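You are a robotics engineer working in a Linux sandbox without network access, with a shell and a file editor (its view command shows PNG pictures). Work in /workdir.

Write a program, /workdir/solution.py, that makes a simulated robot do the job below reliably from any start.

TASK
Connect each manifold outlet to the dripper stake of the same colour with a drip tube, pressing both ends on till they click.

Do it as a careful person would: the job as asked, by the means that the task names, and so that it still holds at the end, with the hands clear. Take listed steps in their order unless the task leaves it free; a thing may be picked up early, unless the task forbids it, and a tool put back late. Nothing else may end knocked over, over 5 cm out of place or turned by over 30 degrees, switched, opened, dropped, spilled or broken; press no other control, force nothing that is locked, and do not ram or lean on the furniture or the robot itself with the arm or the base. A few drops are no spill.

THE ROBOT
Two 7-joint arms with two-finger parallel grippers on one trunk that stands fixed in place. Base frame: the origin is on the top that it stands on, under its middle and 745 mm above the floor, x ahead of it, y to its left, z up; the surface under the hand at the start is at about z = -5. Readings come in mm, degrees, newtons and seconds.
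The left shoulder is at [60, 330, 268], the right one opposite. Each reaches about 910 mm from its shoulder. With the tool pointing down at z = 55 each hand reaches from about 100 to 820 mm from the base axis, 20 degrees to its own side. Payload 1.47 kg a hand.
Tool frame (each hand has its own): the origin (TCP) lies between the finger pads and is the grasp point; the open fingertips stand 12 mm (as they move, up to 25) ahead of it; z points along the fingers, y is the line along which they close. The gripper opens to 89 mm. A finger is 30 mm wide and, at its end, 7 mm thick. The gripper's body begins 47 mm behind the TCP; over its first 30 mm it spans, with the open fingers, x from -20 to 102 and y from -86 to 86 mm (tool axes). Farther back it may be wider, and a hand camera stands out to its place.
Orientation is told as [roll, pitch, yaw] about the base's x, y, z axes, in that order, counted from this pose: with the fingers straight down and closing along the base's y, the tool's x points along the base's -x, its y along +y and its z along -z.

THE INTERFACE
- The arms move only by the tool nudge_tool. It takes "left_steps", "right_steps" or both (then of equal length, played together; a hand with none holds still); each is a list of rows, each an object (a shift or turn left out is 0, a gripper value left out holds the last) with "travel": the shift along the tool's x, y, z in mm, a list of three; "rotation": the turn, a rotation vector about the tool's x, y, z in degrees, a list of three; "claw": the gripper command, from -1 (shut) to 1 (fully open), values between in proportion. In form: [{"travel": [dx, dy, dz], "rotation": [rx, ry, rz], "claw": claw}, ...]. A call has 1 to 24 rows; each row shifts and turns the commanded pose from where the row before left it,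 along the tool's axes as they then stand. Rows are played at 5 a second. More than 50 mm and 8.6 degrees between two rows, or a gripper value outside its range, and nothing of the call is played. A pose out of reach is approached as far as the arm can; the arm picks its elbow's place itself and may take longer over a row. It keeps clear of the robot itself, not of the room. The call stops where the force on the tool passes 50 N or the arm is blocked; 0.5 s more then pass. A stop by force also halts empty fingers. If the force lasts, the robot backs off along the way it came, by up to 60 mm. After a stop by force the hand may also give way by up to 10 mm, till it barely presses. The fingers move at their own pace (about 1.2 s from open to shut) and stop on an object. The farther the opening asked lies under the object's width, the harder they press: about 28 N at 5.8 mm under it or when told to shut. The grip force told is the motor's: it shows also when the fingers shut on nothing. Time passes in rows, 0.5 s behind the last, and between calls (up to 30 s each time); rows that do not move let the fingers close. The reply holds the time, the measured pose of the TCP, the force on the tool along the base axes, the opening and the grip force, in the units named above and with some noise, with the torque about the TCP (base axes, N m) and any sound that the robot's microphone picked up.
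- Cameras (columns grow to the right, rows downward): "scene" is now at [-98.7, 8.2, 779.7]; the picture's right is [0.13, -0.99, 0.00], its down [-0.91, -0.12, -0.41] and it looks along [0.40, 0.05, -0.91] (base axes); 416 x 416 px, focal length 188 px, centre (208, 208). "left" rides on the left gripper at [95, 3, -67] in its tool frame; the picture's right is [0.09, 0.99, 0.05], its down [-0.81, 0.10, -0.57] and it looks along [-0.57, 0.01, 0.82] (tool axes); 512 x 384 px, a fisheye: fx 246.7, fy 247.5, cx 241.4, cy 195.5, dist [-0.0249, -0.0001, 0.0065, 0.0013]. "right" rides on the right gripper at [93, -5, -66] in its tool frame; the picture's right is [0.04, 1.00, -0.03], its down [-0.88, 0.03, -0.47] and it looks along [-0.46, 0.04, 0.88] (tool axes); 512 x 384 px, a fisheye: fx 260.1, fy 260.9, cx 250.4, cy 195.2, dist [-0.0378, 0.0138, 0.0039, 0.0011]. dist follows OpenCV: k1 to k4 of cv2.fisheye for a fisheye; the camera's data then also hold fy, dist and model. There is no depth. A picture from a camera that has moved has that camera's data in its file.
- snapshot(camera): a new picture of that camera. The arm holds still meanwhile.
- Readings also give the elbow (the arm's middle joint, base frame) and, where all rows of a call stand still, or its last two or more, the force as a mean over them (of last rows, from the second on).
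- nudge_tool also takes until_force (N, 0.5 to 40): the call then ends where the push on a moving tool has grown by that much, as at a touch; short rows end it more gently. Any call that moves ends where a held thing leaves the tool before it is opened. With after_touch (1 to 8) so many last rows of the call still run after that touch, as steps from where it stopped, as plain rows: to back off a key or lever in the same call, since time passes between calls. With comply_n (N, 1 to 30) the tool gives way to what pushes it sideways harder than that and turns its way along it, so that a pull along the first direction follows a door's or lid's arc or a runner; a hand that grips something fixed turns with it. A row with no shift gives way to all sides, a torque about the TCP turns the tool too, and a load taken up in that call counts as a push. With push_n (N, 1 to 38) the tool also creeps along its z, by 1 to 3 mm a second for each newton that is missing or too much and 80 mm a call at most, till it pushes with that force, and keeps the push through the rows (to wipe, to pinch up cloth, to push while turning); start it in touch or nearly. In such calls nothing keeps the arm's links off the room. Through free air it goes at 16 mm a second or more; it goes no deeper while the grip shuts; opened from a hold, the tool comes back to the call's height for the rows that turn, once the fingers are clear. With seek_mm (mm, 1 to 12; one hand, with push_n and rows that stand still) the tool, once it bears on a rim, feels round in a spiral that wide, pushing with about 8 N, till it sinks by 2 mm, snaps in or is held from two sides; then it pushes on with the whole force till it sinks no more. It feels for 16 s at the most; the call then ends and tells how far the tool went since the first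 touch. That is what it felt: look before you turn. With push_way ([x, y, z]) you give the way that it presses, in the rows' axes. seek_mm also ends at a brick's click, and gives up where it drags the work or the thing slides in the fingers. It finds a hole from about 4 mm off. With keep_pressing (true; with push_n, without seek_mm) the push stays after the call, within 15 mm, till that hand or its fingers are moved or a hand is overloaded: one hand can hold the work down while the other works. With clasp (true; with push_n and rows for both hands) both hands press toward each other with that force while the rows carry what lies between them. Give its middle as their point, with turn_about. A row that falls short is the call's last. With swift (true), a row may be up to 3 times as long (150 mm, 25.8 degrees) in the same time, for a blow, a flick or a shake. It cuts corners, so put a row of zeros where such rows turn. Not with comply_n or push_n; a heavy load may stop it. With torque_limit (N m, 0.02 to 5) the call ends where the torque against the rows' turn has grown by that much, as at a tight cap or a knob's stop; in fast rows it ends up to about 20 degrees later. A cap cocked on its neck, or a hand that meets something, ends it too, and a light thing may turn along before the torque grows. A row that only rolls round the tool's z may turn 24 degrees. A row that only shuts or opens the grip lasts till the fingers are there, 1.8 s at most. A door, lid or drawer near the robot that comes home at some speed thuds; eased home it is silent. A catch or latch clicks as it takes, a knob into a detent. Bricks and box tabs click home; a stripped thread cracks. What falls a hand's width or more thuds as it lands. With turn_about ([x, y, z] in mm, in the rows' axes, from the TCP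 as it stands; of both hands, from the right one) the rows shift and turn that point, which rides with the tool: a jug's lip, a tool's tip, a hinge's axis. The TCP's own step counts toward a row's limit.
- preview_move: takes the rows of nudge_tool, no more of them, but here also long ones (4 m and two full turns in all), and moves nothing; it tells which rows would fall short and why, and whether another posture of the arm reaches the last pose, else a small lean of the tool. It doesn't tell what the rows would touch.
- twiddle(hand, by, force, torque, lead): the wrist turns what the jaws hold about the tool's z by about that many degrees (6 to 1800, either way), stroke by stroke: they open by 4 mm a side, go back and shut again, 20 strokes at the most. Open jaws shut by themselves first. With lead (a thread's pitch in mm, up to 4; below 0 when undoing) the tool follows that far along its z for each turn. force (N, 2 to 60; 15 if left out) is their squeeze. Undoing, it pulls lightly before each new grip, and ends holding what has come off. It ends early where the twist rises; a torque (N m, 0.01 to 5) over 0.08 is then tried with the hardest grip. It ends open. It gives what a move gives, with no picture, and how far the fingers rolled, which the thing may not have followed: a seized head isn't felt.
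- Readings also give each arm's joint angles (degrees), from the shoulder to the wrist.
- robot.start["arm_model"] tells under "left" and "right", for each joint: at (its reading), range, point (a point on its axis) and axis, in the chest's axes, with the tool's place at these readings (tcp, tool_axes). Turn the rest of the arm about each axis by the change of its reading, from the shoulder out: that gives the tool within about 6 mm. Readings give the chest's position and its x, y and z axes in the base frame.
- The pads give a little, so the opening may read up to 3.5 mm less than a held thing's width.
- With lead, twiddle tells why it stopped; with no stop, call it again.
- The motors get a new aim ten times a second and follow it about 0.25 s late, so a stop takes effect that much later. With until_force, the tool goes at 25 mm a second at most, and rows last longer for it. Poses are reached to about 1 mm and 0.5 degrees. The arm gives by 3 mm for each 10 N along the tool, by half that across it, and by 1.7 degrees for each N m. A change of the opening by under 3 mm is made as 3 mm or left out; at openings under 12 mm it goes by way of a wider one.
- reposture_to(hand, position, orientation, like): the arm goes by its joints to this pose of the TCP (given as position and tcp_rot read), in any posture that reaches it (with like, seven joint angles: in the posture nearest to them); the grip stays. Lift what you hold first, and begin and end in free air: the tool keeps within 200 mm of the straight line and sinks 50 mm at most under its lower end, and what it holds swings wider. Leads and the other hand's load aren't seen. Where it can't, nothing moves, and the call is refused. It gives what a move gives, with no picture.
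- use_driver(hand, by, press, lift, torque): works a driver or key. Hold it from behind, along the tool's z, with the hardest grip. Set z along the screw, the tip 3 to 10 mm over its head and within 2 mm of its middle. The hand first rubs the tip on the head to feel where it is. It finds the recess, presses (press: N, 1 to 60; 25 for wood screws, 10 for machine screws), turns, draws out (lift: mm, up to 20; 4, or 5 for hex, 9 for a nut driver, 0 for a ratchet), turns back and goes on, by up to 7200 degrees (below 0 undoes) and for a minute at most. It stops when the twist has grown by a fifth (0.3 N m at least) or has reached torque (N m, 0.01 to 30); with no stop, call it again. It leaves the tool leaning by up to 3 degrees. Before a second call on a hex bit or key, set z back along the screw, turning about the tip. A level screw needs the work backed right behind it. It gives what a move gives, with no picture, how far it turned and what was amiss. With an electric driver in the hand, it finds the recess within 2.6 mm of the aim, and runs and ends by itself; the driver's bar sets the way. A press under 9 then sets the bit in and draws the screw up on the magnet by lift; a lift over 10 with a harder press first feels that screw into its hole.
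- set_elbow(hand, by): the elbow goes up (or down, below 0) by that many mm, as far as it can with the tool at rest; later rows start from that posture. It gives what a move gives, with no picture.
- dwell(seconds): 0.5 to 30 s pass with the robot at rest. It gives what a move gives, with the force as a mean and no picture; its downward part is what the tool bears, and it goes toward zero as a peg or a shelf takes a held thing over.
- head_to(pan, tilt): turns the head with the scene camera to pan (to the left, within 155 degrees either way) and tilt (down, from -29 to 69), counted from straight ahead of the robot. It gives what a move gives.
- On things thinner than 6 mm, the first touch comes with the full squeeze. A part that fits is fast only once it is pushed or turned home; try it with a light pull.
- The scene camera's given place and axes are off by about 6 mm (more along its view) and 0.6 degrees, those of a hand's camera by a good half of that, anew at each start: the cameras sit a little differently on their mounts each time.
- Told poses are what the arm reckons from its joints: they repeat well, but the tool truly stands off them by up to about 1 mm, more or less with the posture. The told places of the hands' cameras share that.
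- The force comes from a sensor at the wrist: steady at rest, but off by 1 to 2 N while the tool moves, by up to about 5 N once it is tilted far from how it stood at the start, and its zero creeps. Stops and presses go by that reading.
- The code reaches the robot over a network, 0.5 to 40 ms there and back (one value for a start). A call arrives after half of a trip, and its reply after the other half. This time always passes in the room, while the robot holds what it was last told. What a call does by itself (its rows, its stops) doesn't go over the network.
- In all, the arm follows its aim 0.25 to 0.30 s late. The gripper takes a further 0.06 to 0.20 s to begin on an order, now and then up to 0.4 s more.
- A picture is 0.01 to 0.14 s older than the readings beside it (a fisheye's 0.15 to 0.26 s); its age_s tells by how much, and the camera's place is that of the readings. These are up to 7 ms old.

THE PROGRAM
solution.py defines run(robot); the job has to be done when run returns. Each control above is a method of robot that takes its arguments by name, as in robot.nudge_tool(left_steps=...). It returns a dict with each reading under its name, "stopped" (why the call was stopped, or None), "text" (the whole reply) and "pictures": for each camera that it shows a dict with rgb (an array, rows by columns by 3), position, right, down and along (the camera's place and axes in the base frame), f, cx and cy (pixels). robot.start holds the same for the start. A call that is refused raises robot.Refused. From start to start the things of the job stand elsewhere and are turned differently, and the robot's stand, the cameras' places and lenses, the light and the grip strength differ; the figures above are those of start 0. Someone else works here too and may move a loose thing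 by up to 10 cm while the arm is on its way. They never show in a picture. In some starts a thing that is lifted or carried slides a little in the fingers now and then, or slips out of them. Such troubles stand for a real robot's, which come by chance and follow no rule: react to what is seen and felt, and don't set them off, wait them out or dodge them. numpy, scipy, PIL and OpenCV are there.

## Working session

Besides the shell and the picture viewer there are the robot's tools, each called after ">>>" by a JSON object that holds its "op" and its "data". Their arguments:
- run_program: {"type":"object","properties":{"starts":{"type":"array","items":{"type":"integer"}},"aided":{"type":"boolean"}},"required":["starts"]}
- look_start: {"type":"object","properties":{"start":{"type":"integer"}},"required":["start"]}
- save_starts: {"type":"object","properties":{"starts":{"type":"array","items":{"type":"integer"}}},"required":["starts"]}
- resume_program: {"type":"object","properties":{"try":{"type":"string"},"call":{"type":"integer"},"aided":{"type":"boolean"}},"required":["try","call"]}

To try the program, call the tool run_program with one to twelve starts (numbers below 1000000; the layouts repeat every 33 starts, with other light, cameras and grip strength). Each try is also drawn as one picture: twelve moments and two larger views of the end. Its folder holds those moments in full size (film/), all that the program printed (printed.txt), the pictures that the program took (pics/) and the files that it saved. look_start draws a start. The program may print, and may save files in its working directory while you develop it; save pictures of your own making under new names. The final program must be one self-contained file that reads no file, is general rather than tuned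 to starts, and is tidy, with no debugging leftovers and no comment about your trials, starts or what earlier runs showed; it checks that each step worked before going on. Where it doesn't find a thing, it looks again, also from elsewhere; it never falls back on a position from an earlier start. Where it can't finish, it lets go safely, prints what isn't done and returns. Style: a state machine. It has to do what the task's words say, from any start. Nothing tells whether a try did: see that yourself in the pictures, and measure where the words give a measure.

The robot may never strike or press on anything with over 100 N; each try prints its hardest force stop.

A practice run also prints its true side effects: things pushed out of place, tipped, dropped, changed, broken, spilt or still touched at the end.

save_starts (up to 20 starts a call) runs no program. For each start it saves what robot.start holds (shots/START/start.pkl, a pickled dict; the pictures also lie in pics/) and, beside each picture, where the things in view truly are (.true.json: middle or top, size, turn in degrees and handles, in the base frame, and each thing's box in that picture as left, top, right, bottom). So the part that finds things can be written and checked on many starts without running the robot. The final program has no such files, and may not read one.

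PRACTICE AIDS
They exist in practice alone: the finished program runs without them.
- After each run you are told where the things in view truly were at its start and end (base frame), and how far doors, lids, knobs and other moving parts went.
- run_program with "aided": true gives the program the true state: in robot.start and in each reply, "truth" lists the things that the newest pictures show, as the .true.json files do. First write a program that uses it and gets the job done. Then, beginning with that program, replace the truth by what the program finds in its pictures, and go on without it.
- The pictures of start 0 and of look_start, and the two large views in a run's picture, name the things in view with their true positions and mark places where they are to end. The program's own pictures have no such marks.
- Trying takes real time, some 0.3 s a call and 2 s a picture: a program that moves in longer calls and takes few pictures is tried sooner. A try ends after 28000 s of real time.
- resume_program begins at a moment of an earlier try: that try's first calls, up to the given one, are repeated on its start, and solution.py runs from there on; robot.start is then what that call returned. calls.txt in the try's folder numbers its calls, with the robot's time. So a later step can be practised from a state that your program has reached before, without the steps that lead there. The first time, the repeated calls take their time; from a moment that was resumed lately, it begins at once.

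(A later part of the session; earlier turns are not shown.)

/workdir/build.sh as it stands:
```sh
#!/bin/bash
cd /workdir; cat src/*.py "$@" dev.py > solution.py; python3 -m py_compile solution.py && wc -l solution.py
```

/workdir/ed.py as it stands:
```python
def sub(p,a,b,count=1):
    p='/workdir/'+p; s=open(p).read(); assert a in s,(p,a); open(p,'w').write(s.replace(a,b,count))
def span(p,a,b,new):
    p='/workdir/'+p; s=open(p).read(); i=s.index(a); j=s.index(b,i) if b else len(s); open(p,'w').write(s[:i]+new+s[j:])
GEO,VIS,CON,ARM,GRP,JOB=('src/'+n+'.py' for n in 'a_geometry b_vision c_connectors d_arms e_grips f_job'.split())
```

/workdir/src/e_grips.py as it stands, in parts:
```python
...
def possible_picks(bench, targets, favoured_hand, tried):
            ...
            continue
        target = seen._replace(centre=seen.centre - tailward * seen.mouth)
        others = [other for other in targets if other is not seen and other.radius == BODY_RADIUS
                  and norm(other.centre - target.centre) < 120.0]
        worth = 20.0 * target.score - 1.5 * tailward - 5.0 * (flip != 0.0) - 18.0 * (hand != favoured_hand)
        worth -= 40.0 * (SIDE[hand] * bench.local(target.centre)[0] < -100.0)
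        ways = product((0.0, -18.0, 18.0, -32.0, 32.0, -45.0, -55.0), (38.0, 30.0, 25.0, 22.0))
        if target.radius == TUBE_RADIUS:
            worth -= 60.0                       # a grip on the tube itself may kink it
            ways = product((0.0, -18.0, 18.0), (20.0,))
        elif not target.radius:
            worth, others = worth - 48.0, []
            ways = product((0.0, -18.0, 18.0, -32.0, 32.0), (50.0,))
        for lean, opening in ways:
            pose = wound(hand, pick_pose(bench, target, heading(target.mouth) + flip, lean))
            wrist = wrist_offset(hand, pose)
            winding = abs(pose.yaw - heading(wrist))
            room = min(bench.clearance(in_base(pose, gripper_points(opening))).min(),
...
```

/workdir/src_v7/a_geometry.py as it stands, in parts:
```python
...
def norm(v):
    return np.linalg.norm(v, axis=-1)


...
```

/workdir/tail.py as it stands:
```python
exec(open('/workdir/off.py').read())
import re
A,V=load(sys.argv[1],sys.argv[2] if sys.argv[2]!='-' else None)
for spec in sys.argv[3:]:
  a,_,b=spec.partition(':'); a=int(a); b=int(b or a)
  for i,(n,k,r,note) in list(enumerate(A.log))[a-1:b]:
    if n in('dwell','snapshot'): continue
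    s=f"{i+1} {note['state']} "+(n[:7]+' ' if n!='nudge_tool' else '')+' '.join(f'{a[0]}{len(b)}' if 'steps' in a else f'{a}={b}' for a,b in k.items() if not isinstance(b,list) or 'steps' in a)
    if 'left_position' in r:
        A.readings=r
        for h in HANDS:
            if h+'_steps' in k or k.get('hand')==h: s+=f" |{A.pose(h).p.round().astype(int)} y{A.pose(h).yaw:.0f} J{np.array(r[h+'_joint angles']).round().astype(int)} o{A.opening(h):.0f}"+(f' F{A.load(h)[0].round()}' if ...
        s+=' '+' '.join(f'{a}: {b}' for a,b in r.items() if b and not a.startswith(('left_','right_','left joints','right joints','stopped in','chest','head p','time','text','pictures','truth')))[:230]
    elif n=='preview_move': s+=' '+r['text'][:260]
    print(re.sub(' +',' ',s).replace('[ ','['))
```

View /workdir/v/a.png

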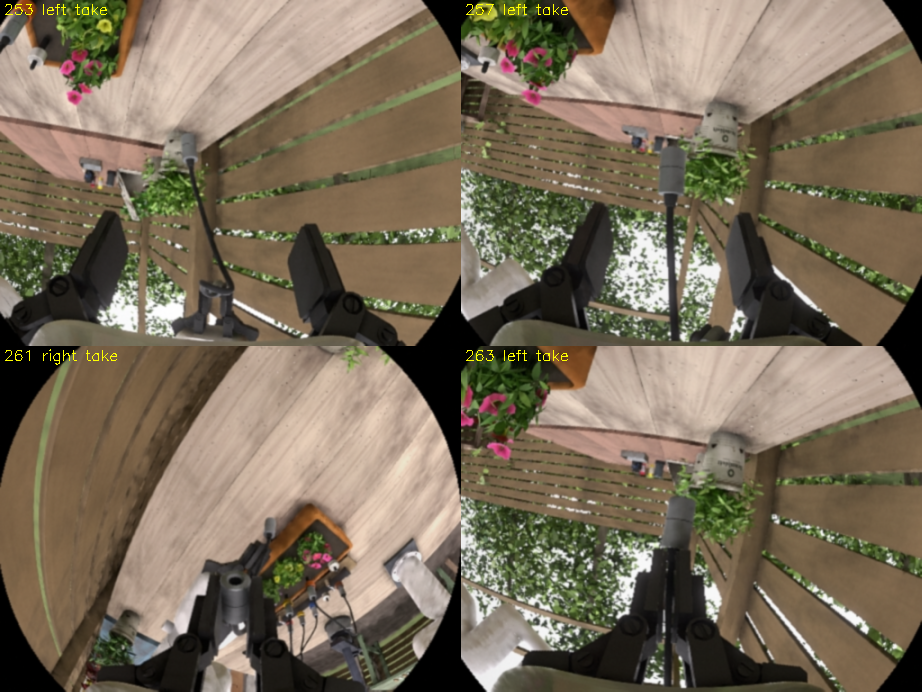

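```bash
cd /workdir && python - <<'E'
from ed import *
sub(GRP,'''            worth -= 60.0                       # a grip on the tube itself may kink it
''','''            from_end = min((norm(other.centre - target.centre) for other in others), default=120.0)
            worth -= 48.0 + 0.2 * max(from_end, 60.0)       # a grip on the tube itself may kink or fold it
''')
E
./build.sh
```

```text
1689 solution.py
```

>>> {"op": "run_program", "data": {"starts": [215,219,226,208,214,224,229,209,222,223,252,248], "aided": true}}

```text
start 215: the program ran to its end; ended at 1020 s after 929 calls; force stops 0; side effects: none; picture: runs/043_start215/film.png
truly, at the start (base frame, mm): drip tube middle [112.0, 199.0, 4.0]; tube connector middle [130.0, 107.0, 8.0], turned 29.0 degrees; tube connector middle [191.0, 154.0, 8.0], turned -149.0 degrees; drip tube middle [316.0, 174.0, 4.0]; tube connector middle [235.0, 124.0, 8.0], turned -31.0 degrees; tube connector middle [319.0, 78.0, 8.0], turned 157.0 degrees; drip tube middle [551.0, 109.0, 4.0]; tube connector middle [503.0, 32.0, 8.0], turned -14.0 degrees; tube connector middle [548.0, 27.0, 8.0], turned -34.0 degrees; drip tube middle [316.0, -479.0, 4.0]; tube connector middle [292.0, -399.0, 8.0], turned 4.0 degrees; tube connector middle [318.0, -392.0, 8.0], turned -180.0 degrees; drip tube middle [544.0, -429.0, 4.0]; tube connector middle [522.0, -341.0, 8.0], turned 175.0 degrees; tube connector middle [579.0, -349.0, 8.0], turned 2.0 degrees; white daisy plant middle [623.0, 391.0, 159.0], turned 3.0 degrees
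truly, at the end (base frame, mm): drip tube middle [291.0, -248.0, 171.0]; tube connector middle [244.0, -257.0, 73.0], turned -136.0 degrees; tube connector middle [360.0, -225.0, 114.0], turned -61.0 degrees; drip tube middle [281.0, -76.0, 166.0]; tube connector middle [351.0, -75.0, 114.0], turned 99.0 degrees; tube connector middle [231.0, -58.0, 73.0], turned 86.0 degrees; drip tube middle [289.0, -120.0, 171.0]; tube connector middle [235.0, -108.0, 73.0], turned -74.0 degrees; tube connector middle [355.0, -150.0, 114.0], turned -56.0 degrees; drip tube middle [283.0, -83.0, 160.0]; tube connector middle [346.0, -1.0, 114.0], turned 90.0 degrees; tube connector middle [237.0, -157.0, 73.0], turned 32.0 degrees; drip tube middle [296.0, -247.0, 168.0]; tube connector middle [240.0, -207.0, 73.0], turned -156.0 degrees; tube connector middle [364.0, -300.0, 114.0], turned -112.0 degrees; white daisy plant middle [623.0, 391.0, 159.0], turned 3.0 degrees
753 # parted right [ 304.2 -393.2    8. ] -18.0
929 Each outlet is connected to its stake.
calls 929 real 2031 cpu 34

start 219: the program ran to its end; ended at 968 s after 917 calls; force stops 0; side effects: none; picture: runs/043_start219/film.png
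truly, at the start (base frame, mm): drip tube middle [149.0, 165.0, -2.0]; tube connector middle [224.0, 133.0, 1.0], turned 54.0 degrees; tube connector middle [178.0, 84.0, 0.0], turned 22.0 degrees; drip tube middle [306.0, 130.0, -4.0]; tube connector middle [314.0, 43.0, 0.0], turned 25.0 degrees; tube connector middle [355.0, 58.0, 0.0], turned -162.0 degrees; drip tube middle [341.0, 119.0, 3.0]; tube connector middle [425.0, 59.0, 1.0], turned 49.0 degrees; tube connector middle [420.0, 155.0, 1.0], turned 81.0 degrees; drip tube middle [-10.0, -557.0, -4.0]; tube connector middle [43.0, -486.0, 0.0], turned -50.0 degrees; tube connector middle [77.0, -532.0, 0.0], turned -58.0 degrees; drip tube middle [325.0, -535.0, -4.0]; tube connector middle [303.0, -436.0, 0.0], turned 169.0 degrees; white daisy plant middle [702.0, 291.0, 152.0], turned -6.0 degrees; white daisy nursery pot middle [705.0, 296.0, 53.0], turned -99.0 degrees
truly, at the end (base frame, mm): drip tube middle [294.0, -163.0, 164.0]; tube connector middle [352.0, -201.0, 107.0], turned 89.0 degrees; tube connector middle [239.0, -140.0, 66.0], turned 60.0 degrees; drip tube middle [287.0, -97.0, 162.0]; tube connector middle [359.0, -126.0, 107.0], turned 94.0 degrees; tube connector middle [244.0, -90.0, 66.0], turned 79.0 degrees; drip tube middle [277.0, -296.0, 158.0]; tube connector middle [224.0, -289.0, 66.0], turned 16.0 degrees; tube connector middle [344.0, -276.0, 107.0], turned -28.0 degrees; drip tube middle [293.0, -119.0, 154.0]; tube connector middle [366.0, -52.0, 107.0], turned 82.0 degrees; tube connector middle [234.0, -189.0, 66.0], turned 44.0 degrees; drip tube middle [273.0, -296.0, 161.0]; tube connector middle [229.0, -239.0, 66.0], turned 179.0 degrees; tube connector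 middle [337.0, -350.0, 107.0], turned -86.0 degrees; lobelia plant middle [597.0, -761.0, 112.0], turned -6.0 degrees
917 Each outlet is connected to its stake.
calls 917 real 2150 cpu 30

start 226: the program ran to its end; ended at 2791 s after 2386 calls; force stops 4, the hardest at 71 N; side effects: none; picture: runs/043_start226/film.png
truly, at the start (base frame, mm): drip tube middle [41.0, 189.0, 0.0]; tube connector middle [64.0, 110.0, 4.0], turned -133.0 degrees; tube connector middle [95.0, 119.0, 4.0], turned -159.0 degrees; drip tube middle [276.0, 306.0, 0.0]; tube connector middle [241.0, 224.0, 4.0], turned -164.0 degrees; tube connector middle [308.0, 222.0, 4.0], turned 169.0 degrees; drip tube middle [476.0, 192.0, 0.0]; tube connector middle [383.0, 156.0, 4.0], turned -52.0 degrees; tube connector middle [486.0, 91.0, 4.0], turned 170.0 degrees; drip tube middle [164.0, -523.0, 0.0]; tube connector middle [150.0, -437.0, 4.0], turned -157.0 degrees; tube connector middle [200.0, -448.0, 4.0], turned 170.0 degrees; drip tube middle [509.0, -389.0, 0.0]; tube connector middle [414.0, -396.0, 4.0], turned -106.0 degrees; tube connector middle [469.0, -293.0, 4.0], turned 34.0 degrees
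truly, at the end (base frame, mm): drip tube middle [235.0, -23.0, 165.0]; tube connector middle [191.0, -19.0, 69.0], turned -138.0 degrees; tube connector middle [310.0, -37.0, 110.0], turned -112.0 degrees; drip tube middle [244.0, -45.0, 157.0]; tube connector middle [306.0, 37.0, 110.0], turned 62.0 degrees; tube connector middle [197.0, -119.0, 69.0], turned 31.0 degrees; drip tube middle [251.0, -76.0, 166.0]; tube connector middle [194.0, -69.0, 69.0], turned -110.0 degrees; tube connector middle [314.0, -112.0, 110.0], turned -88.0 degrees; drip tube middle [244.0, -223.0, 161.0]; tube connector middle [199.0, -169.0, 69.0], turned -94.0 degrees; tube connector middle [323.0, -262.0, 110.0], turned -102.0 degrees; drip tube middle [252.0, -194.0, 167.0]; tube connector middle [319.0, -187.0, 110.0], turned 93.0 degrees; tube connector middle [202.0, -218.0, 69.0], turned 39.0 degrees; white daisy plant middle [586.0, 428.0, 155.0], turned 3.0 degrees
ot to be seen
460 seat: the connector did not find its barb
495 take: the hanging connector is out of reach
546 take: the hanging connector is out of reach
575 take: the hanging connector is out of reach
598 take: stopped in row 8 (right hand): the force on the tool passed its limit at 56 N (the readings are from after the stop) (hand o
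602 recover: stopped in row 6 (right hand): the force on the tool passed its limit at 59 N (the readings are from after the stop) (han
607 recover: stopped (right hand): the force on the tool passed its limit at 68 N (the readings are from after the stop) (hand on the 
612 recover: stopped (left hand): the force on the tool passed its limit at 71 N (the readings are from after the stop) (hand on the o
627 # laid right 8.2 45 [-33.1 230.   24. ] 30
830 take: the hanging connector is not to be seen
847 take: the hanging connector is not to be seen
864 take: the hanging connector is not to be seen
879 # laid left 8.2 0 [250.5 229.9  29.4] 0
950 take: the hanging connector is out of reach
978 take: the hanging connector is out of reach
998 take: the left hand fell short of [ 542. -135.  198.]
1024 # laid right 8.2 45 [-33.1 230.   24. ] 30
1212 take: the hanging connector is not where it was seen
1372 # parted left [ 535.9 -144.1    5.4] -18.0
1406 part: the left hand fell short of [ 534. -143.   43.]
1443 # parted left [ 532.6 -140.1    5.4] -32.0
1514 take: the hanging connector is out of reach
1541 take: the hanging connector is out of reach
1570 take: the hanging connector is out of reach
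1587 # laid right 8.2 45 [-33.1 230.   24. ] 30
1644 # laid left 2.8 0 [250.1 228.9  28.1] 0
1736 take: the hanging connector is out of reach
1764 take: the hanging connector is out of reach
1793 take: the hanging connector is out of reach
1810 # laid right 8.2 45 [-33.1 230.   24. ] 30
1855 take: the hanging connector is not to be seen
1872 take: the hanging connector is out of reach
1890 take: the hanging connector is not to be seen
1905 # laid left 8.2 -18 [251.9 230.   32.4] 18
1987 take: the hanging connector is out of reach
2015 take: the hanging connector is out of reach
2043 take: the hanging connector is out of reach
2060 # laid right 8.2 45 [-33.1 230.   24. ] 30
2110 take: the hanging connector is not to be seen
2127 take: the hanging connector is not to be seen
2144 take: the hanging connector is not to be seen
2159 # laid left 8.2 0 [249.7 230.   29.3] 0
2386 Each outlet is connected to its stake.
calls 2386 real 5233 cpu 100

start 208: the program ran to its end; ended at 1467 s after 1508 calls; force stops 1, the hardest at 60 N; side effects: none; picture: runs/043_start208/film.png
truly, at the start (base frame, mm): drip tube middle [169.0, 11.0, -5.0]; tube connector middle [122.0, -73.0, 0.0], turned -13.0 degrees; tube connector middle [216.0, -71.0, 0.0], turned -170.0 degrees; drip tube middle [237.0, 151.0, -5.0]; tube connector middle [229.0, 55.0, 0.0], turned 11.0 degrees; tube connector middle [310.0, 95.0, 0.0], turned -149.0 degrees; drip tube middle [444.0, 67.0, -5.0]; tube connector middle [444.0, -30.0, 0.0], turned 19.0 degrees; tube connector middle [533.0, 26.0, 0.0], turned -131.0 degrees; drip tube middle [103.0, -586.0, -5.0]; tube connector middle [91.0, -492.0, 0.0], turned 171.0 degrees; tube connector middle [177.0, -526.0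, 0.0], turned -38.0 degrees; drip tube middle [319.0, -641.0, -5.0]; tube connector middle [311.0, -556.0, 0.0], turned 125.0 degrees; tube connector middle [355.0, -561.0, 0.0], turned -5.0 degrees; white daisy plant middle [632.0, 259.0, 151.0], turned 0.0 degrees
truly, at the end (base frame, mm): drip tube middle [268.0, -225.0, 150.0]; tube connector middle [212.0, -211.0, 65.0], turned -11.0 degrees; tube connector middle [328.0, -262.0, 106.0], turned 105.0 degrees; drip tube middle [250.0, -345.0, 161.0]; tube connector middle [209.0, -362.0, 65.0], turned -12.0 degrees; tube connector middle [327.0, -337.0, 106.0], turned -38.0 degrees; drip tube middle [268.0, -349.0, 160.0]; tube connector middle [210.0, -312.0, 65.0], turned 137.0 degrees; tube connector middle [326.0, -411.0, 106.0], turned -116.0 degrees; drip tube middle [258.0, -153.0, 159.0]; tube connector middle [329.0, -187.0, 106.0], turned 106.0 degrees; tube connector middle [211.0, -161.0, 65.0], turned 52.0 degrees; drip tube middle [265.0, -185.0, 152.0]; tube connector middle [329.0, -112.0, 106.0], turned 107.0 degrees; tube connector middle [210.0, -262.0, 65.0], turned 44.0 degrees; white daisy plant middle [632.0, 259.0, 151.0], turned 0.0 degrees
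389 bring: the ports are out of reach
403 # laid right 8.2 45 [-30.4 230.   19.2] 45
733 release: stopped (left hand): the arm was blocked (arm near the other arm); the commanded pose is now the measured one
906 press: the connector did not click on
913 hold_out: stopped in row 17 (left hand): the force on the tool passed its limit at 60 N (the readings are from after the stop) (ha
932 take: the hanging connector is not where it was seen
954 # laid left 8.2 45 [301.8 230.   30.7] 0
992 take: the hanging connector is not to be seen
1035 take: the left hand fell short of [ 534. -173.  279.]
1039 reposture refused left
1507 Each outlet is connected to its stake.
calls 1507 real 3592 cpu 51

start 214: the program ran to its end; ended at 992 s after 940 calls; force stops 0; side effects: none; picture: runs/043_start214/film.png
truly, at the start (base frame, mm): drip tube middle [246.0, 183.0, 3.0]; tube connector middle [194.0, 103.0, 8.0], turned -19.0 degrees; tube connector middle [276.0, 95.0, 8.0], turned 180.0 degrees; drip tube middle [422.0, 196.0, 3.0]; tube connector middle [345.0, 156.0, 8.0], turned -27.0 degrees; tube connector middle [405.0, 99.0, 8.0], turned 148.0 degrees; drip tube middle [512.0, 93.0, 3.0]; tube connector middle [516.0, 4.0, 8.0], turned 23.0 degrees; tube connector middle [574.0, 25.0, 8.0], turned -153.0 degrees; drip tube middle [133.0, -507.0, 3.0]; tube connector middle [170.0, -431.0, 8.0], turned -177.0 degrees; drip tube middle [280.0, -492.0, 3.0]; tube connector middle [246.0, -415.0, 8.0], turned 9.0 degrees; tube connector middle [274.0, -405.0, 8.0], turned -165.0 degrees
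truly, at the end (base frame, mm): drip tube middle [266.0, -248.0, 174.0]; tube connector middle [338.0, -232.0, 116.0], turned 93.0 degrees; tube connector middle [218.0, -245.0, 74.0], turned 45.0 degrees; drip tube middle [276.0, -241.0, 171.0]; tube connector middle [223.0, -196.0, 74.0], turned -175.0 degrees; tube connector middle [330.0, -307.0, 116.0], turned -116.0 degrees; drip tube middle [289.0, -110.0, 172.0]; tube connector middle [233.0, -96.0, 74.0], turned -124.0 degrees; tube connector middle [345.0, -158.0, 116.0], turned -71.0 degrees; drip tube middle [283.0, -47.0, 171.0]; tube connector middle [352.0, -83.0, 116.0], turned 99.0 degrees; tube connector middle [238.0, -46.0, 74.0], turned 81.0 degrees; drip tube middle [289.0, -76.0, 163.0]; tube connector middle [360.0, -8.0, 116.0], turned 66.0 degrees; tube connector middle [228.0, -146.0, 74.0], turned 45.0 degrees; lobelia plant middle [591.0, -717.0, 119.0], turned -6.0 degrees
769 # parted right [ 258.1 -402.1    8.8] 18.0
940 Each outlet is connected to its stake.
calls 940 real 2004 cpu 34

start 224: the program ran to its end; ended at 2677 s after 2271 calls; force stops 3, the hardest at 121 N; side effects: drip tube b is still touched; drip tube is still touched; picture: runs/043_start224/film.png
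truly, at the start (base frame, mm): drip tube middle [134.0, 179.0, 2.0]; tube connector middle [147.0, 96.0, 7.0], turned -157.0 degrees; tube connector middle [168.0, 98.0, 7.0], turned 17.0 degrees; drip tube middle [190.0, 151.0, 6.0]; tube connector middle [240.0, 65.0, 7.0], turned 39.0 degrees; tube connector middle [284.0, 156.0, 7.0], turned 74.0 degrees; drip tube middle [455.0, 165.0, 2.0]; tube connector middle [470.0, 72.0, 7.0], turned 25.0 degrees; tube connector middle [525.0, 110.0, 7.0], turned 36.0 degrees; drip tube middle [419.0, -473.0, 4.0]; tube connector middle [328.0, -474.0, 7.0], turned 72.0 degrees; tube connector middle [369.0, -389.0, 8.0], turned 4.0 degrees; drip tube middle [451.0, -439.0, 2.0]; tube connector middle [514.0, -381.0, 7.0], turned 88.0 degrees; tube connector middle [531.0, -408.0, 7.0], turned 116.0 degrees; white daisy plant middle [519.0, 431.0, 158.0], turned 14.0 degrees
truly, at the end (base frame, mm): drip tube middle [283.0, -131.0, 173.0]; tube connector middle [227.0, -129.0, 73.0], turned -151.0 degrees; tube connector middle [354.0, -150.0, 115.0], turned -86.0 degrees; drip tube middle [393.0, -447.0, 287.0]; tube connector middle [389.0, -437.0, 163.0], turned 116.0 degrees; tube connector middle [416.0, -517.0, 306.0], turned -120.0 degrees; drip tube middle [312.0, -264.0, 169.0]; tube connector middle [390.0, -295.0, 115.0], turned 146.0 degrees; drip tube middle [307.0, -251.0, 173.0]; tube connector middle [263.0, -275.0, 73.0], turned -61.0 degrees; tube connector middle [372.0, -222.0, 115.0], turned -36.0 degrees; drip tube middle [264.0, -74.0, 173.0]; tube connector middle [336.0, -77.0, 115.0], turned 114.0 degrees; tube connector middle [215.0, -81.0, 73.0], turned 84.0 degrees; white daisy plant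 middle [519.0, 431.0, 158.0], turned 14.0 degrees; white daisy nursery pot middle [520.0, 437.0, 60.0], turned -80.0 degrees
137 take: stopped in row 13 (left hand): the force on the tool passed its limit at 60 N (the readings are from after the stop) (hand o
184 take: the hanging connector is out of reach
207 take: the hanging connector is out of reach
230 take: the hanging connector is out of reach
247 # laid right 8.2 45 [-33.1 230.   24. ] 30
331 bring: stopped in row 2 (right hand): the force on the tool passed its limit at 121 N (the readings are from after the stop) (hand
347 bring: the ports are out of reach
363 # laid left 8.2 45 [237.  230.   27.9] 15
596 take: the hanging connector is out of reach
616 take: the hanging connector is out of reach
637 take: the hanging connector is out of reach
653 # laid right 8.2 45 [-33.1 230.   24. ] 30
713 take: the hanging connector is out of reach
730 take: the hanging connector is out of reach
751 take: the hanging connector is out of reach
767 # laid right 8.2 45 [-33.1 230.   24. ] 30
991 # parted left [158.1  96.1   7.8] 0.0
1414 take: the hanging connector is out of reach
1442 take: the hanging connector is out of reach
1459 take: the hanging connector is out of reach
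1476 # laid right 8.2 45 [-33.1 230.   24. ] 30
1517 take: the hanging connector is not where it was seen
1538 take: the hanging connector is not where it was seen
1566 take: the right hand has lost its connector
1581 # laid left 8.2 18 [247.1 229.5  31.8] 18
1655 hold_out: the right hand fell short of [524. -93. 326.]
1680 take: the hanging connector is out of reach
1699 take: the hanging connector is out of reach
1716 # laid right 8.2 45 [-33.1 230.   24. ] 30
1800 # laid left 2.8 -18 [253.3 229.7  31.4] 18
1855 take: the right hand has lost its connector
1884 take: the right hand has lost its connector
1911 take: the right hand has lost its connector
1926 # laid left 8.2 0 [250.4 229.6  28.5] 0
2016 take: the hanging connector is out of reach
2043 take: the hanging connector is out of reach
2061 take: the hanging connector is out of reach
2078 # laid right 8.2 45 [-33.1 230.   24. ] 30
2162 # laid left 2.8 -18 [253.  230.3  31.5] 18
2217 take: the right hand has lost its connector
2245 straighten: the right hand fell short of [644. -72. 252.]
2247 let_go: stopped in row 1 (left hand): the force on the tool passed its limit at 56 N (the readings are from after the stop); the c
2259 # laid right 8.2 45 [-33.1 230.   24. ] 30
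2271 Not done: stake 1 from the left is not connected to its outlet.
calls 2271 real 4874 cpu 104

start 229: the program ran to its end; ended at 1221 s after 1122 calls; force stops 0; side effects: none; picture: runs/043_start229/film.png
truly, at the start (base frame, mm): drip tube middle [103.0, 160.0, -6.0]; tube connector middle [70.0, 63.0, -1.0], turned -1.0 degrees; tube connector middle [185.0, 103.0, -1.0], turned -145.0 degrees; drip tube middle [323.0, 349.0, -6.0]; tube connector middle [275.0, 275.0, -1.0], turned 48.0 degrees; tube connector middle [316.0, 261.0, -1.0], turned 139.0 degrees; drip tube middle [460.0, 274.0, -6.0]; tube connector middle [500.0, 192.0, -1.0], turned 54.0 degrees; tube connector middle [538.0, 233.0, -1.0], turned -147.0 degrees; drip tube middle [298.0, -328.0, -6.0]; tube connector middle [216.0, -288.0, -1.0], turned -135.0 degrees; tube connector middle [262.0, -248.0, -1.0], turned 47.0 degrees; drip tube middle [597.0, -162.0, -6.0]; tube connector middle [508.0, -150.0, -1.0], turned -118.0 degrees; tube connector middle [539.0, -91.0, -1.0], turned 59.0 degrees
truly, at the end (base frame, mm): drip tube middle [295.0, 45.0, 144.0]; tube connector middle [244.0, -30.0, 65.0], turned 66.0 degrees; tube connector middle [347.0, 131.0, 107.0], turned 60.0 degrees; drip tube middle [275.0, 64.0, 157.0]; tube connector middle [354.0, 56.0, 107.0], turned 104.0 degrees; tube connector middle [234.0, 70.0, 65.0], turned 94.0 degrees; drip tube middle [286.0, 24.0, 149.0]; tube connector middle [239.0, 20.0, 65.0], turned -85.0 degrees; tube connector middle [361.0, -18.0, 107.0], turned -55.0 degrees; drip tube middle [300.0, -130.0, 161.0]; tube connector middle [254.0, -129.0, 65.0], turned -107.0 degrees; tube connector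 middle [369.0, -93.0, 107.0], turned -108.0 degrees; drip tube middle [302.0, -130.0, 160.0]; tube connector middle [249.0, -79.0, 65.0], turned -88.0 degrees; tube connector middle [376.0, -167.0, 107.0], turned -109.0 degrees; white daisy plant middle [608.0, 533.0, 149.0], turned 6.0 degrees
720 # laid left 2.8 18 [165.8 230.3  31.3] 18
757 # parted left [576.8  53.3  -0.4] 0.0
805 # parted left [573.1  54.1  -0.4] -18.0
865 # parted left [575.2  53.7  -0.4] -32.0
980 seat: the connector has slid in the jaws
1122 Each outlet is connected to its stake.
calls 1122 real 2299 cpu 39

start 209: the program ran to its end; ended at 940 s after 867 calls; force stops 0; side effects: none; picture: runs/043_start209/film.png
truly, at the start (base frame, mm): drip tube middle [122.0, 522.0, -3.0]; tube connector middle [121.0, 434.0, 1.0], turned 29.0 degrees; tube connector middle [163.0, 445.0, 1.0], turned 177.0 degrees; drip tube middle [305.0, 583.0, -3.0]; tube connector middle [301.0, 498.0, 1.0], turned 27.0 degrees; tube connector middle [352.0, 506.0, 1.0], turned -168.0 degrees; drip tube middle [552.0, 434.0, -3.0]; tube connector middle [604.0, 365.0, 1.0], turned -155.0 degrees; tube connector middle [624.0, 387.0, 1.0], turned 54.0 degrees; drip tube middle [139.0, -101.0, -3.0]; tube connector middle [140.0, -8.0, 1.0], turned 160.0 degrees; tube connector middle [217.0, -54.0, 1.0], turned -55.0 degrees; drip tube middle [314.0, -117.0, -3.0]; tube connector middle [330.0, -25.0, 1.0], turned -1.0 degrees; tube connector middle [398.0, -89.0, 1.0], turned -68.0 degrees
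truly, at the end (base frame, mm): drip tube middle [271.0, 113.0, 159.0]; tube connector middle [338.0, 65.0, 107.0], turned 68.0 degrees; tube connector middle [230.0, 177.0, 66.0], turned 126.0 degrees; drip tube middle [286.0, 229.0, 157.0]; tube connector middle [353.0, 215.0, 107.0], turned 76.0 degrees; tube connector middle [241.0, 276.0, 66.0], turned 161.0 degrees; drip tube middle [299.0, 285.0, 154.0]; tube connector middle [368.0, 364.0, 107.0], turned 94.0 degrees; tube connector middle [235.0, 227.0, 65.0], turned 141.0 degrees; drip tube middle [277.0, 117.0, 162.0]; tube connector middle [225.0, 127.0, 66.0], turned -45.0 degrees; tube connector middle [345.0, 140.0, 107.0], turned -116.0 degrees; drip tube middle [285.0, 307.0, 162.0]; tube connector middle [245.0, 326.0, 65.0], turned -153.0 degrees; tube connector middle [360.0, 289.0, 107.0], turned -149.0 degrees; lobelia plant middle [599.0, -344.0, 112.0], turned -6.0 degrees
680 reposture refused left
866 Each outlet is connected to its stake.
calls 866 real 1983 cpu 30

start 222: the program ran to its end; ended at 1166 s after 1048 calls; force stops 0; side effects: none; picture: runs/043_start222/film.png
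truly, at the start (base frame, mm): drip tube middle [146.0, 458.0, -2.0]; tube connector middle [157.0, 370.0, 2.0], turned 179.0 degrees; tube connector middle [212.0, 395.0, 2.0], turned -152.0 degrees; drip tube middle [367.0, 452.0, -3.0]; tube connector middle [264.0, 451.0, 2.0], turned -74.0 degrees; tube connector middle [341.0, 356.0, 2.0], turned 145.0 degrees; drip tube middle [516.0, 350.0, -2.0]; tube connector middle [585.0, 295.0, 2.0], turned 87.0 degrees; tube connector middle [606.0, 343.0, 2.0], turned -113.0 degrees; drip tube middle [203.0, -211.0, -3.0]; tube connector middle [115.0, -177.0, 2.0], turned -132.0 degrees; tube connector middle [195.0, -113.0, 2.0], turned -172.0 degrees; drip tube middle [366.0, -317.0, -2.0]; tube connector middle [347.0, -224.0, 2.0], turned 23.0 degrees; tube connector middle [411.0, -250.0, 2.0], turned -14.0 degrees
truly, at the end (base frame, mm): drip tube middle [287.0, -6.0, 161.0]; tube connector middle [354.0, -51.0, 107.0], turned 72.0 degrees; tube connector middle [241.0, 55.0, 67.0], turned 87.0 degrees; drip tube middle [305.0, 169.0, 156.0]; tube connector middle [369.0, 249.0, 108.0], turned 96.0 degrees; tube connector middle [244.0, 105.0, 67.0], turned 92.0 degrees; drip tube middle [292.0, 185.0, 164.0]; tube connector middle [365.0, 174.0, 107.0], turned 95.0 degrees; tube connector middle [248.0, 205.0, 66.0], turned 133.0 degrees; drip tube middle [288.0, -5.0, 162.0]; tube connector middle [239.0, 5.0, 67.0], turned -59.0 degrees; tube connector middle [358.0, 24.0, 107.0], turned -89.0 degrees; drip tube middle [294.0, 107.0, 155.0]; tube connector middle [246.0, 155.0, 67.0], turned 13.0 degrees; tube connector middle [361.0, 99.0, 107.0], turned -84.0 degrees; lobelia plant middle [636.0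, -447.0, 113.0], turned -3.0 degrees
426 seat: the connector did not find its barb
743 take: the hanging connector is not where it was seen
1048 Each outlet is connected to its stake.
calls 1048 real 2403 cpu 35

start 223: the program ran to its end; ended at 872 s after 800 calls; force stops 0; side effects: none; picture: runs/043_start223/film.png
truly, at the start (base frame, mm): drip tube middle [260.0, 323.0, 3.0]; tube connector middle [194.0, 251.0, 7.0], turned -23.0 degrees; tube connector middle [301.0, 232.0, 7.0], turned -172.0 degrees; drip tube middle [353.0, 372.0, 3.0]; tube connector middle [315.0, 289.0, 7.0], turned 6.0 degrees; tube connector middle [393.0, 286.0, 7.0], turned -171.0 degrees; drip tube middle [436.0, 348.0, 3.0]; tube connector middle [419.0, 257.0, 7.0], turned 4.0 degrees; tube connector middle [490.0, 274.0, 7.0], turned -157.0 degrees; drip tube middle [226.0, -309.0, 3.0]; tube connector middle [248.0, -221.0, 7.0], turned 146.0 degrees; tube connector middle [309.0, -266.0, 7.0], turned -45.0 degrees; drip tube middle [407.0, -375.0, 3.0]; tube connector middle [328.0, -342.0, 7.0], turned -153.0 degrees; tube connector middle [396.0, -272.0, 7.0], turned 12.0 degrees
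truly, at the end (base frame, mm): drip tube middle [283.0, 68.0, 162.0]; tube connector middle [230.0, -8.0, 73.0], turned -88.0 degrees; tube connector middle [351.0, 139.0, 114.0], turned -67.0 degrees; drip tube middle [278.0, 98.0, 168.0]; tube connector middle [232.0, 92.0, 72.0], turned -90.0 degrees; tube connector middle [349.0, 64.0, 114.0], turned -67.0 degrees; drip tube middle [290.0, 40.0, 165.0]; tube connector middle [230.0, 42.0, 72.0], turned -110.0 degrees; tube connector middle [347.0, -11.0, 114.0], turned -66.0 degrees; drip tube middle [276.0, -112.0, 168.0]; tube connector middle [229.0, -58.0, 73.0], turned -81.0 degrees; tube connector middle [344.0, -161.0, 114.0], turned -111.0 degrees; drip tube middle [275.0, -102.0, 170.0]; tube connector middle [346.0, -86.0, 114.0], turned 101.0 degrees; tube connector middle [227.0, -108.0, 72.0], turned 135.0 degrees; lobelia plant middle [636.0, -549.0, 118.0], turned -1.0 degrees
521 take: the left hand has lost its connector
800 Each outlet is connected to its stake.
calls 800 real 1775 cpu 28

start 252: the program ran to its end; ended at 1034 s after 978 calls; force stops 0; side effects: none; picture: runs/043_start252/film.png
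truly, at the start (base frame, mm): drip tube middle [149.0, 165.0, -2.0]; tube connector middle [224.0, 133.0, 1.0], turned 54.0 degrees; tube connector middle [178.0, 84.0, 0.0], turned 22.0 degrees; drip tube middle [306.0, 130.0, -4.0]; tube connector middle [314.0, 43.0, 0.0], turned 25.0 degrees; tube connector middle [355.0, 58.0, 0.0], turned -162.0 degrees; drip tube middle [341.0, 119.0, 3.0]; tube connector middle [425.0, 59.0, 1.0], turned 49.0 degrees; tube connector middle [420.0, 155.0, 1.0], turned 81.0 degrees; drip tube middle [-10.0, -557.0, -4.0]; tube connector middle [43.0, -486.0, 0.0], turned -50.0 degrees; tube connector middle [77.0, -532.0, 0.0], turned -58.0 degrees; drip tube middle [325.0, -535.0, -4.0]; tube connector middle [303.0, -436.0, 0.0], turned 169.0 degrees; tube connector middle [407.0, -483.0, 0.0], turned -27.0 degrees; white daisy plant middle [702.0, 291.0, 152.0], turned -6.0 degrees
truly, at the end (base frame, mm): drip tube middle [272.0, -296.0, 164.0]; tube connector middle [344.0, -276.0, 107.0], turned 112.0 degrees; tube connector middle [224.0, -289.0, 66.0], turned 112.0 degrees; drip tube middle [290.0, -88.0, 161.0]; tube connector middle [244.0, -90.0, 66.0], turned -102.0 degrees; tube connector middle [359.0, -127.0, 107.0], turned -70.0 degrees; drip tube middle [297.0, -153.0, 163.0]; tube connector middle [239.0, -140.0, 66.0], turned -112.0 degrees; tube connector middle [352.0, -201.0, 107.0], turned -66.0 degrees; drip tube middle [294.0, -118.0, 154.0]; tube connector middle [366.0, -52.0, 107.0], turned 100.0 degrees; tube connector middle [235.0, -190.0, 66.0], turned 46.0 degrees; drip tube middle [278.0, -288.0, 161.0]; tube connector middle [229.0, -238.0, 66.0], turned -180.0 degrees; tube connector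 middle [337.0, -351.0, 107.0], turned -86.0 degrees; lobelia plant middle [597.0, -761.0, 112.0], turned -6.0 degrees
165 press: the connector did not click on
978 Each outlet is connected to its stake.
calls 978 real 2213 cpu 34

start 248: the program ran to its end; ended at 962 s after 895 calls; force stops 0; side effects: none; picture: runs/043_start248/film.png
truly, at the start (base frame, mm): drip tube middle [112.0, 199.0, 4.0]; tube connector middle [130.0, 107.0, 8.0], turned 29.0 degrees; tube connector middle [191.0, 154.0, 8.0], turned -149.0 degrees; drip tube middle [316.0, 174.0, 4.0]; tube connector middle [235.0, 124.0, 8.0], turned -31.0 degrees; tube connector middle [319.0, 78.0, 8.0], turned 157.0 degrees; drip tube middle [551.0, 109.0, 4.0]; tube connector middle [503.0, 32.0, 8.0], turned -14.0 degrees; tube connector middle [548.0, 27.0, 8.0], turned -34.0 degrees; drip tube middle [316.0, -479.0, 4.0]; tube connector middle [292.0, -399.0, 8.0], turned 4.0 degrees; tube connector middle [318.0, -392.0, 8.0], turned -180.0 degrees; drip tube middle [544.0, -429.0, 4.0]; tube connector middle [522.0, -341.0, 8.0], turned 175.0 degrees; tube connector middle [579.0, -349.0, 8.0], turned 2.0 degrees; lobelia plant middle [687.0, -663.0, 120.0], turned 3.0 degrees
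truly, at the end (base frame, mm): drip tube middle [291.0, -248.0, 171.0]; tube connector middle [243.0, -257.0, 73.0], turned -138.0 degrees; tube connector middle [360.0, -225.0, 114.0], turned -61.0 degrees; drip tube middle [275.0, -63.0, 169.0]; tube connector middle [351.0, -75.0, 114.0], turned 100.0 degrees; tube connector middle [232.0, -58.0, 73.0], turned 65.0 degrees; drip tube middle [289.0, -120.0, 171.0]; tube connector middle [235.0, -108.0, 73.0], turned -73.0 degrees; tube connector middle [355.0, -150.0, 114.0], turned -71.0 degrees; drip tube middle [285.0, -84.0, 160.0]; tube connector middle [238.0, -157.0, 73.0], turned -136.0 degrees; tube connector middle [346.0, -1.0, 114.0], turned -89.0 degrees; drip tube middle [297.0, -249.0, 168.0]; tube connector middle [241.0, -208.0, 73.0], turned -154.0 degrees; tube connector middle [364.0, -300.0, 114.0], turned -111.0 degrees; white daisy plant middle [623.0, 391.0, 159.0], turned 3.0 degrees
722 # parted right [ 304.3 -393.4    8. ] -18.0
895 Each outlet is connected to its stake.
calls 895 real 1937 cpu 34
```

```bash
cd /workdir; grep -vE "no take|seen|back |refit" runs/043_start224/trace.txt | awk '$1<770' | grep -vE "^[0-9]+ (seat|press) " | cut -c1-260 | head -70
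```

```text
53 ports [5, 5] 0.23 0.032 [2 0 1 4 3] [ 353.6 -149.8   -0.4] 14
61   no 4 r -108 -245 ['l8other arm+', 'l8other arm+', 'l8other arm+']
64   no 4 r -102 -245 ['l8other arm+', 'l8other arm+', 'l8other arm+']
67   no 2 l -252 150 ['l9stretched+', 'l7stretched+', 'l7stretched+']
72   no 4 r -108 -230 ['l8other arm+', 'l8other arm+', 'l8other arm+']
75   no 4 r -88 -245 ['l8other arm+', 'l8other arm+', 'l8other arm+']
78   no 4 r -102 -230 ['l8other arm+', 'l8other arm+', 'l8other arm+']
81   no 4 r -88 -230 ['l8other arm+', 'l8other arm+', 'l8other arm+']
84   no 4 r -108 -210 ['l8other arm', 'l8other arm', 'l7other arm']
87   no 4 r -68 -245 ['l8other arm+', 'l8other arm+', 'l8other arm+']
90   no 4 r -102 -210 ['l8other arm', 'l8other arm', 'l7other arm']
93   no 4 l 102 115 ['r10other arm+', 'r9other arm+', 'l7joint 1, +']
96   no 4 l -252 130 ["l9stretched,r16robot's b+", 'l7stretched+', 'l7stretched,r15other arm+']
99   no 4 r -68 -230 ['l8other arm+', 'l8other arm+', 'l8other arm+']
102   no 4 r -88 -210 ['l8other arm', 'l8other arm', 'l7other arm']
105   no 4 l -252 115 ['l9stretched+', 'l7stretched+', 'l7stretched+']
110   no 3 l -252 -100 ['l8stretched+', 'l6stretched+', 'l6stretched+']
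112 plan 4l+102+130/58+0 3l+102-100/48+0 2l+102+150/17+0 1l+108+170/-7+0 0l+108+150/15+2
117 pick left [285.2 155.8   7.8] 8.2 -17.0 0.0 38.0 50.0 moved 1 1 err[-2.6  0.9  0.8] dtilt 0
132 hang l S [66.6 58.3 73.9] [-77.1  -4.8 -63.5] 0.17 err[-7.  76.7 95.1] dtilt 33
137 take: stopped in row 13 (left hand): the force on the tool passed its limit at 60 N (the readings are from after the stop) (hand on the other arm); the commanded pose is now the measured one
157 hang l S [ 27.6  44.9 -51.8] [-22.2  17.4 -95.9] 0.46 err[-0.1 -0.8  0.7] dtilt -3
167      held 16.8 n,y,m[-0.4 -0.5 -0.5] tilt 16/19
180 hang r MO [-56.   13.6 -16. ] [ 61.6 -67.1 -41.2] 0.21 err[ 0.4 -0.4  0.3] dtilt -0
184 take: the hanging connector is out of reach
201 hang r MO [-59.9   5.6 -14. ] [ 72.4 -54.7 -42.1] 0.18 err[ 2.9 -3.2  2.3] dtilt -1
207 take: the hanging connector is out of reach
224 hang r MO [-55.9  28.1 -17.7] [ 66.1 -61.8 -42.6] 0.25 err[ 0.8 -0.8  0.6] dtilt 1
230 take: the hanging connector is out of reach
247 # laid right 8.2 45 [-33.1 230.   24. ] 30
272 plan 4l+102+130/58+0 3l+102-100/48+0 2l+102+150/17+0 1l+108+170/-7+0 0l+108+150/15+2
277 pick left [526.  109.6   7.8] 8.2 -56.0 0.0 38.0 50.0 moved 4 0 err[-1.3  2.9  0.8] dtilt 0
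292 hang l S [-37.2  10.  -14.3] [ -1.1  31.3 -95. ] 0.54 err[ 0.2 -0.9  1.2] dtilt -1
304      held 16.4 n,y,m[-0.2 -0.1 -0.6] tilt 18/19
317 hang r MO [-31.9 -30.6 -18.8] [ 17.1 -31.1 -93.5] 0.42 err[-0.1 -0.2 -0.4] dtilt 1
329      held 16.8 n,y,m[ 0.6  0.  -1.4] tilt 21/20
331 bring: stopped in row 2 (right hand): the force on the tool passed its limit at 121 N (the readings are from after the stop) (hand on the other arm); the commanded pose is now the measured one
335   no bring 102 130 ['l1other arm,r1other arm+', 'l1other arm,r1other arm+', 'l1other arm,r1other arm+']
338   no bring 102 150 ['l1other arm,r1other arm+', 'l1other arm,r1other arm+', 'l1other arm,r1other arm+']
341   no bring 102 170 ['l1other arm,r1other arm+', 'l1other arm,r1other arm+', 'l1other arm,r1other arm+']
344   no bring 102 190 ['l1other arm,r1other arm+', 'l1other arm,r1other arm+', 'l1other arm,r1other arm+']
347   no bring 102 115 ['l1other arm,r1other arm+', 'l1other arm,r1other arm+', 'l1other arm,r1other arm+']
347 bring: the ports are out of reach
363 # laid left 8.2 45 [237.  230.   27.9] 15
393   no 3 r -108 -230 ['l9other arm', 'l9other arm', 'l9other arm']
396   no 4 r -68 -210 ['l8other arm', 'l8other arm', 'l7other arm']
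399   no 4 r -108 -190 ['l9other arm,r9other arm+', 'l9other arm,r9other arm+', 'l7other arm']
402   no 4 r -102 -190 ['l9other arm,r9other arm+', 'l9other arm,r9other arm+', 'l7other arm']
405   no 4 r -88 -190 ['l8other arm', 'l9other arm,r9other arm+', 'l8other arm,r8other arm+']
406 plan 4l+102-100/68+0 3l+102-100/48+0 2l+102+150/17+0 1l+108+170/-7+0 0l+108+150/15+2
411 pick left [493.5  68.9   7.8] 8.2 -50.0 0.0 38.0 45.0 moved 3 2 err[-0.9  1.8  0.8] dtilt 0
426 hang l S [-39.1  18.8   0.3] [  2.3  37.9 -92.5] 0.46 err[-1.   0.1  0.7] dtilt 0
436      held 16.8 n,y,m[ 0.5 -0.4 -0.3] tilt 22/22
449 hang r MO [-22.   13.9  -5.2] [-41.1 -27.1 -87. ] 0.42 err[-0.1  0.2  0.9] dtilt -0
461      held 16.4 n,y,m[ 1.6 -0.5  0.8] tilt 30/30
466 over right -100 -0.5 n,y,m[ 0.   0.4 -0.4] tilt 0/2
493 over left 102 1.0 n,y,m[1.1 0.1 0.7] tilt 0/1
546 joined 4 {'click': 1}
550 plan 3l+102-100/48+0 2l+102+150/17+0 1l+108+170/-7+0 0l+108+150/15+2
555 pick left [613.1  49.8   7.8] 8.2 -66.0 -18.0 38.0 28.0 moved 6 -6 err[-2.3  4.1 -4.2] dtilt 18
570 hang l S [ 34.4 -43.8   0.8] [ 27.    2.4 -96.2] 0.57 err[ 1.2 -2.1  1.3] dtilt 4
581      held 16.4 n,y,m[-1.3 -0.2  0.1] tilt 16/11
594 hang r MO [-24.5  25.6 -14.4] [ 58.6 -74.1 -32.9] 0.15 err[ 0.7 -1.8 -0.5] dtilt 4
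596 take: the hanging connector is out of reach
613 hang r MO [-19.   28.2 -14.3] [ 22.9 -84.6 -48.2] 0.2 err[0.7 0.1 0.3] dtilt -7
616 take: the hanging connector is out of reach
633 hang r MO [ -8.   35.5 -15.6] [ 19.5 -85.2 -48.6] 0.15 err[ 1.  -0.5  1. ] dtilt -6
637 take: the hanging connector is out of reach
653 # laid right 8.2 45 [-33.1 230.   24. ] 30
670 plan 3l+102-100/48+0 2l+102+150/17+0 1l+108+170/-7+0 0l+108+150/15+2
```

```bash
cd /workdir && python tail.py 43 224 126:138 326:332 | cut -c1-420
```

```text
126 hold_out l3 |[511 176 356] y-256 J[10 0 9 95 -1 85 123] o17 
127 take r7 |[580 -2 270] y-64 J[-8 35 36 78 26 76 80] o89 
130 take r5 |[507 -13 269] y-100 J[-15 -1 39 123 57 45 87] o89 
133 take preview r3 right hand would fall short: row 2, 3 (row 2: the arm is stretched; short by 77.0 mm and 18.0 degrees; no clear posture reaches the last pose from here)
134 take preview r3 right hand would fall short: row 2, 3 (row 2: the arm would meet the other arm; short by 71.0 mm and 15.0 degrees; no clear posture reaches the last pose from here; it does with the tool turned by [-4.0, -30.0, 1.0] degrees about the base axes)
135 take preview r3 right hand would fall short: row 3 (row 3: the arm would meet the other arm; short by 28.0 mm and 0.0 degrees; no clear posture reaches the last pose from here; it does with the tool turned by [-6.0, -14.0, -1.0] degrees about the base axes)
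136 take preview r3 every row is in reach
137 take r13 |[510 204 273] y-132 J[-76 -76 88 69 35 66 173] o63 F[1. -1. -3.] stopped: stopped in row 13 (left hand): the force on the tool passed its limit at 60 N (the readings are from after the stop) (hand on the other arm); the commanded pose is now the measured one stops so far: 1, the hardest at 60 N
330 bring preview l5 r5 every row is in reach
331 bring l20 r20 |[563 -143 144] y-250 J[-5 53 55 89 -8 38 145] o17 |[515 -88 293] y-196 J[14 31 11 65 9 108 -138] o16 stopped: stopped in row 2 (right hand): the force on the tool passed its limit at 121 N (the readings are from after the stop) (hand on the other arm); the commanded pose is now the measured one stops so far: 2, the hardest at 121
```

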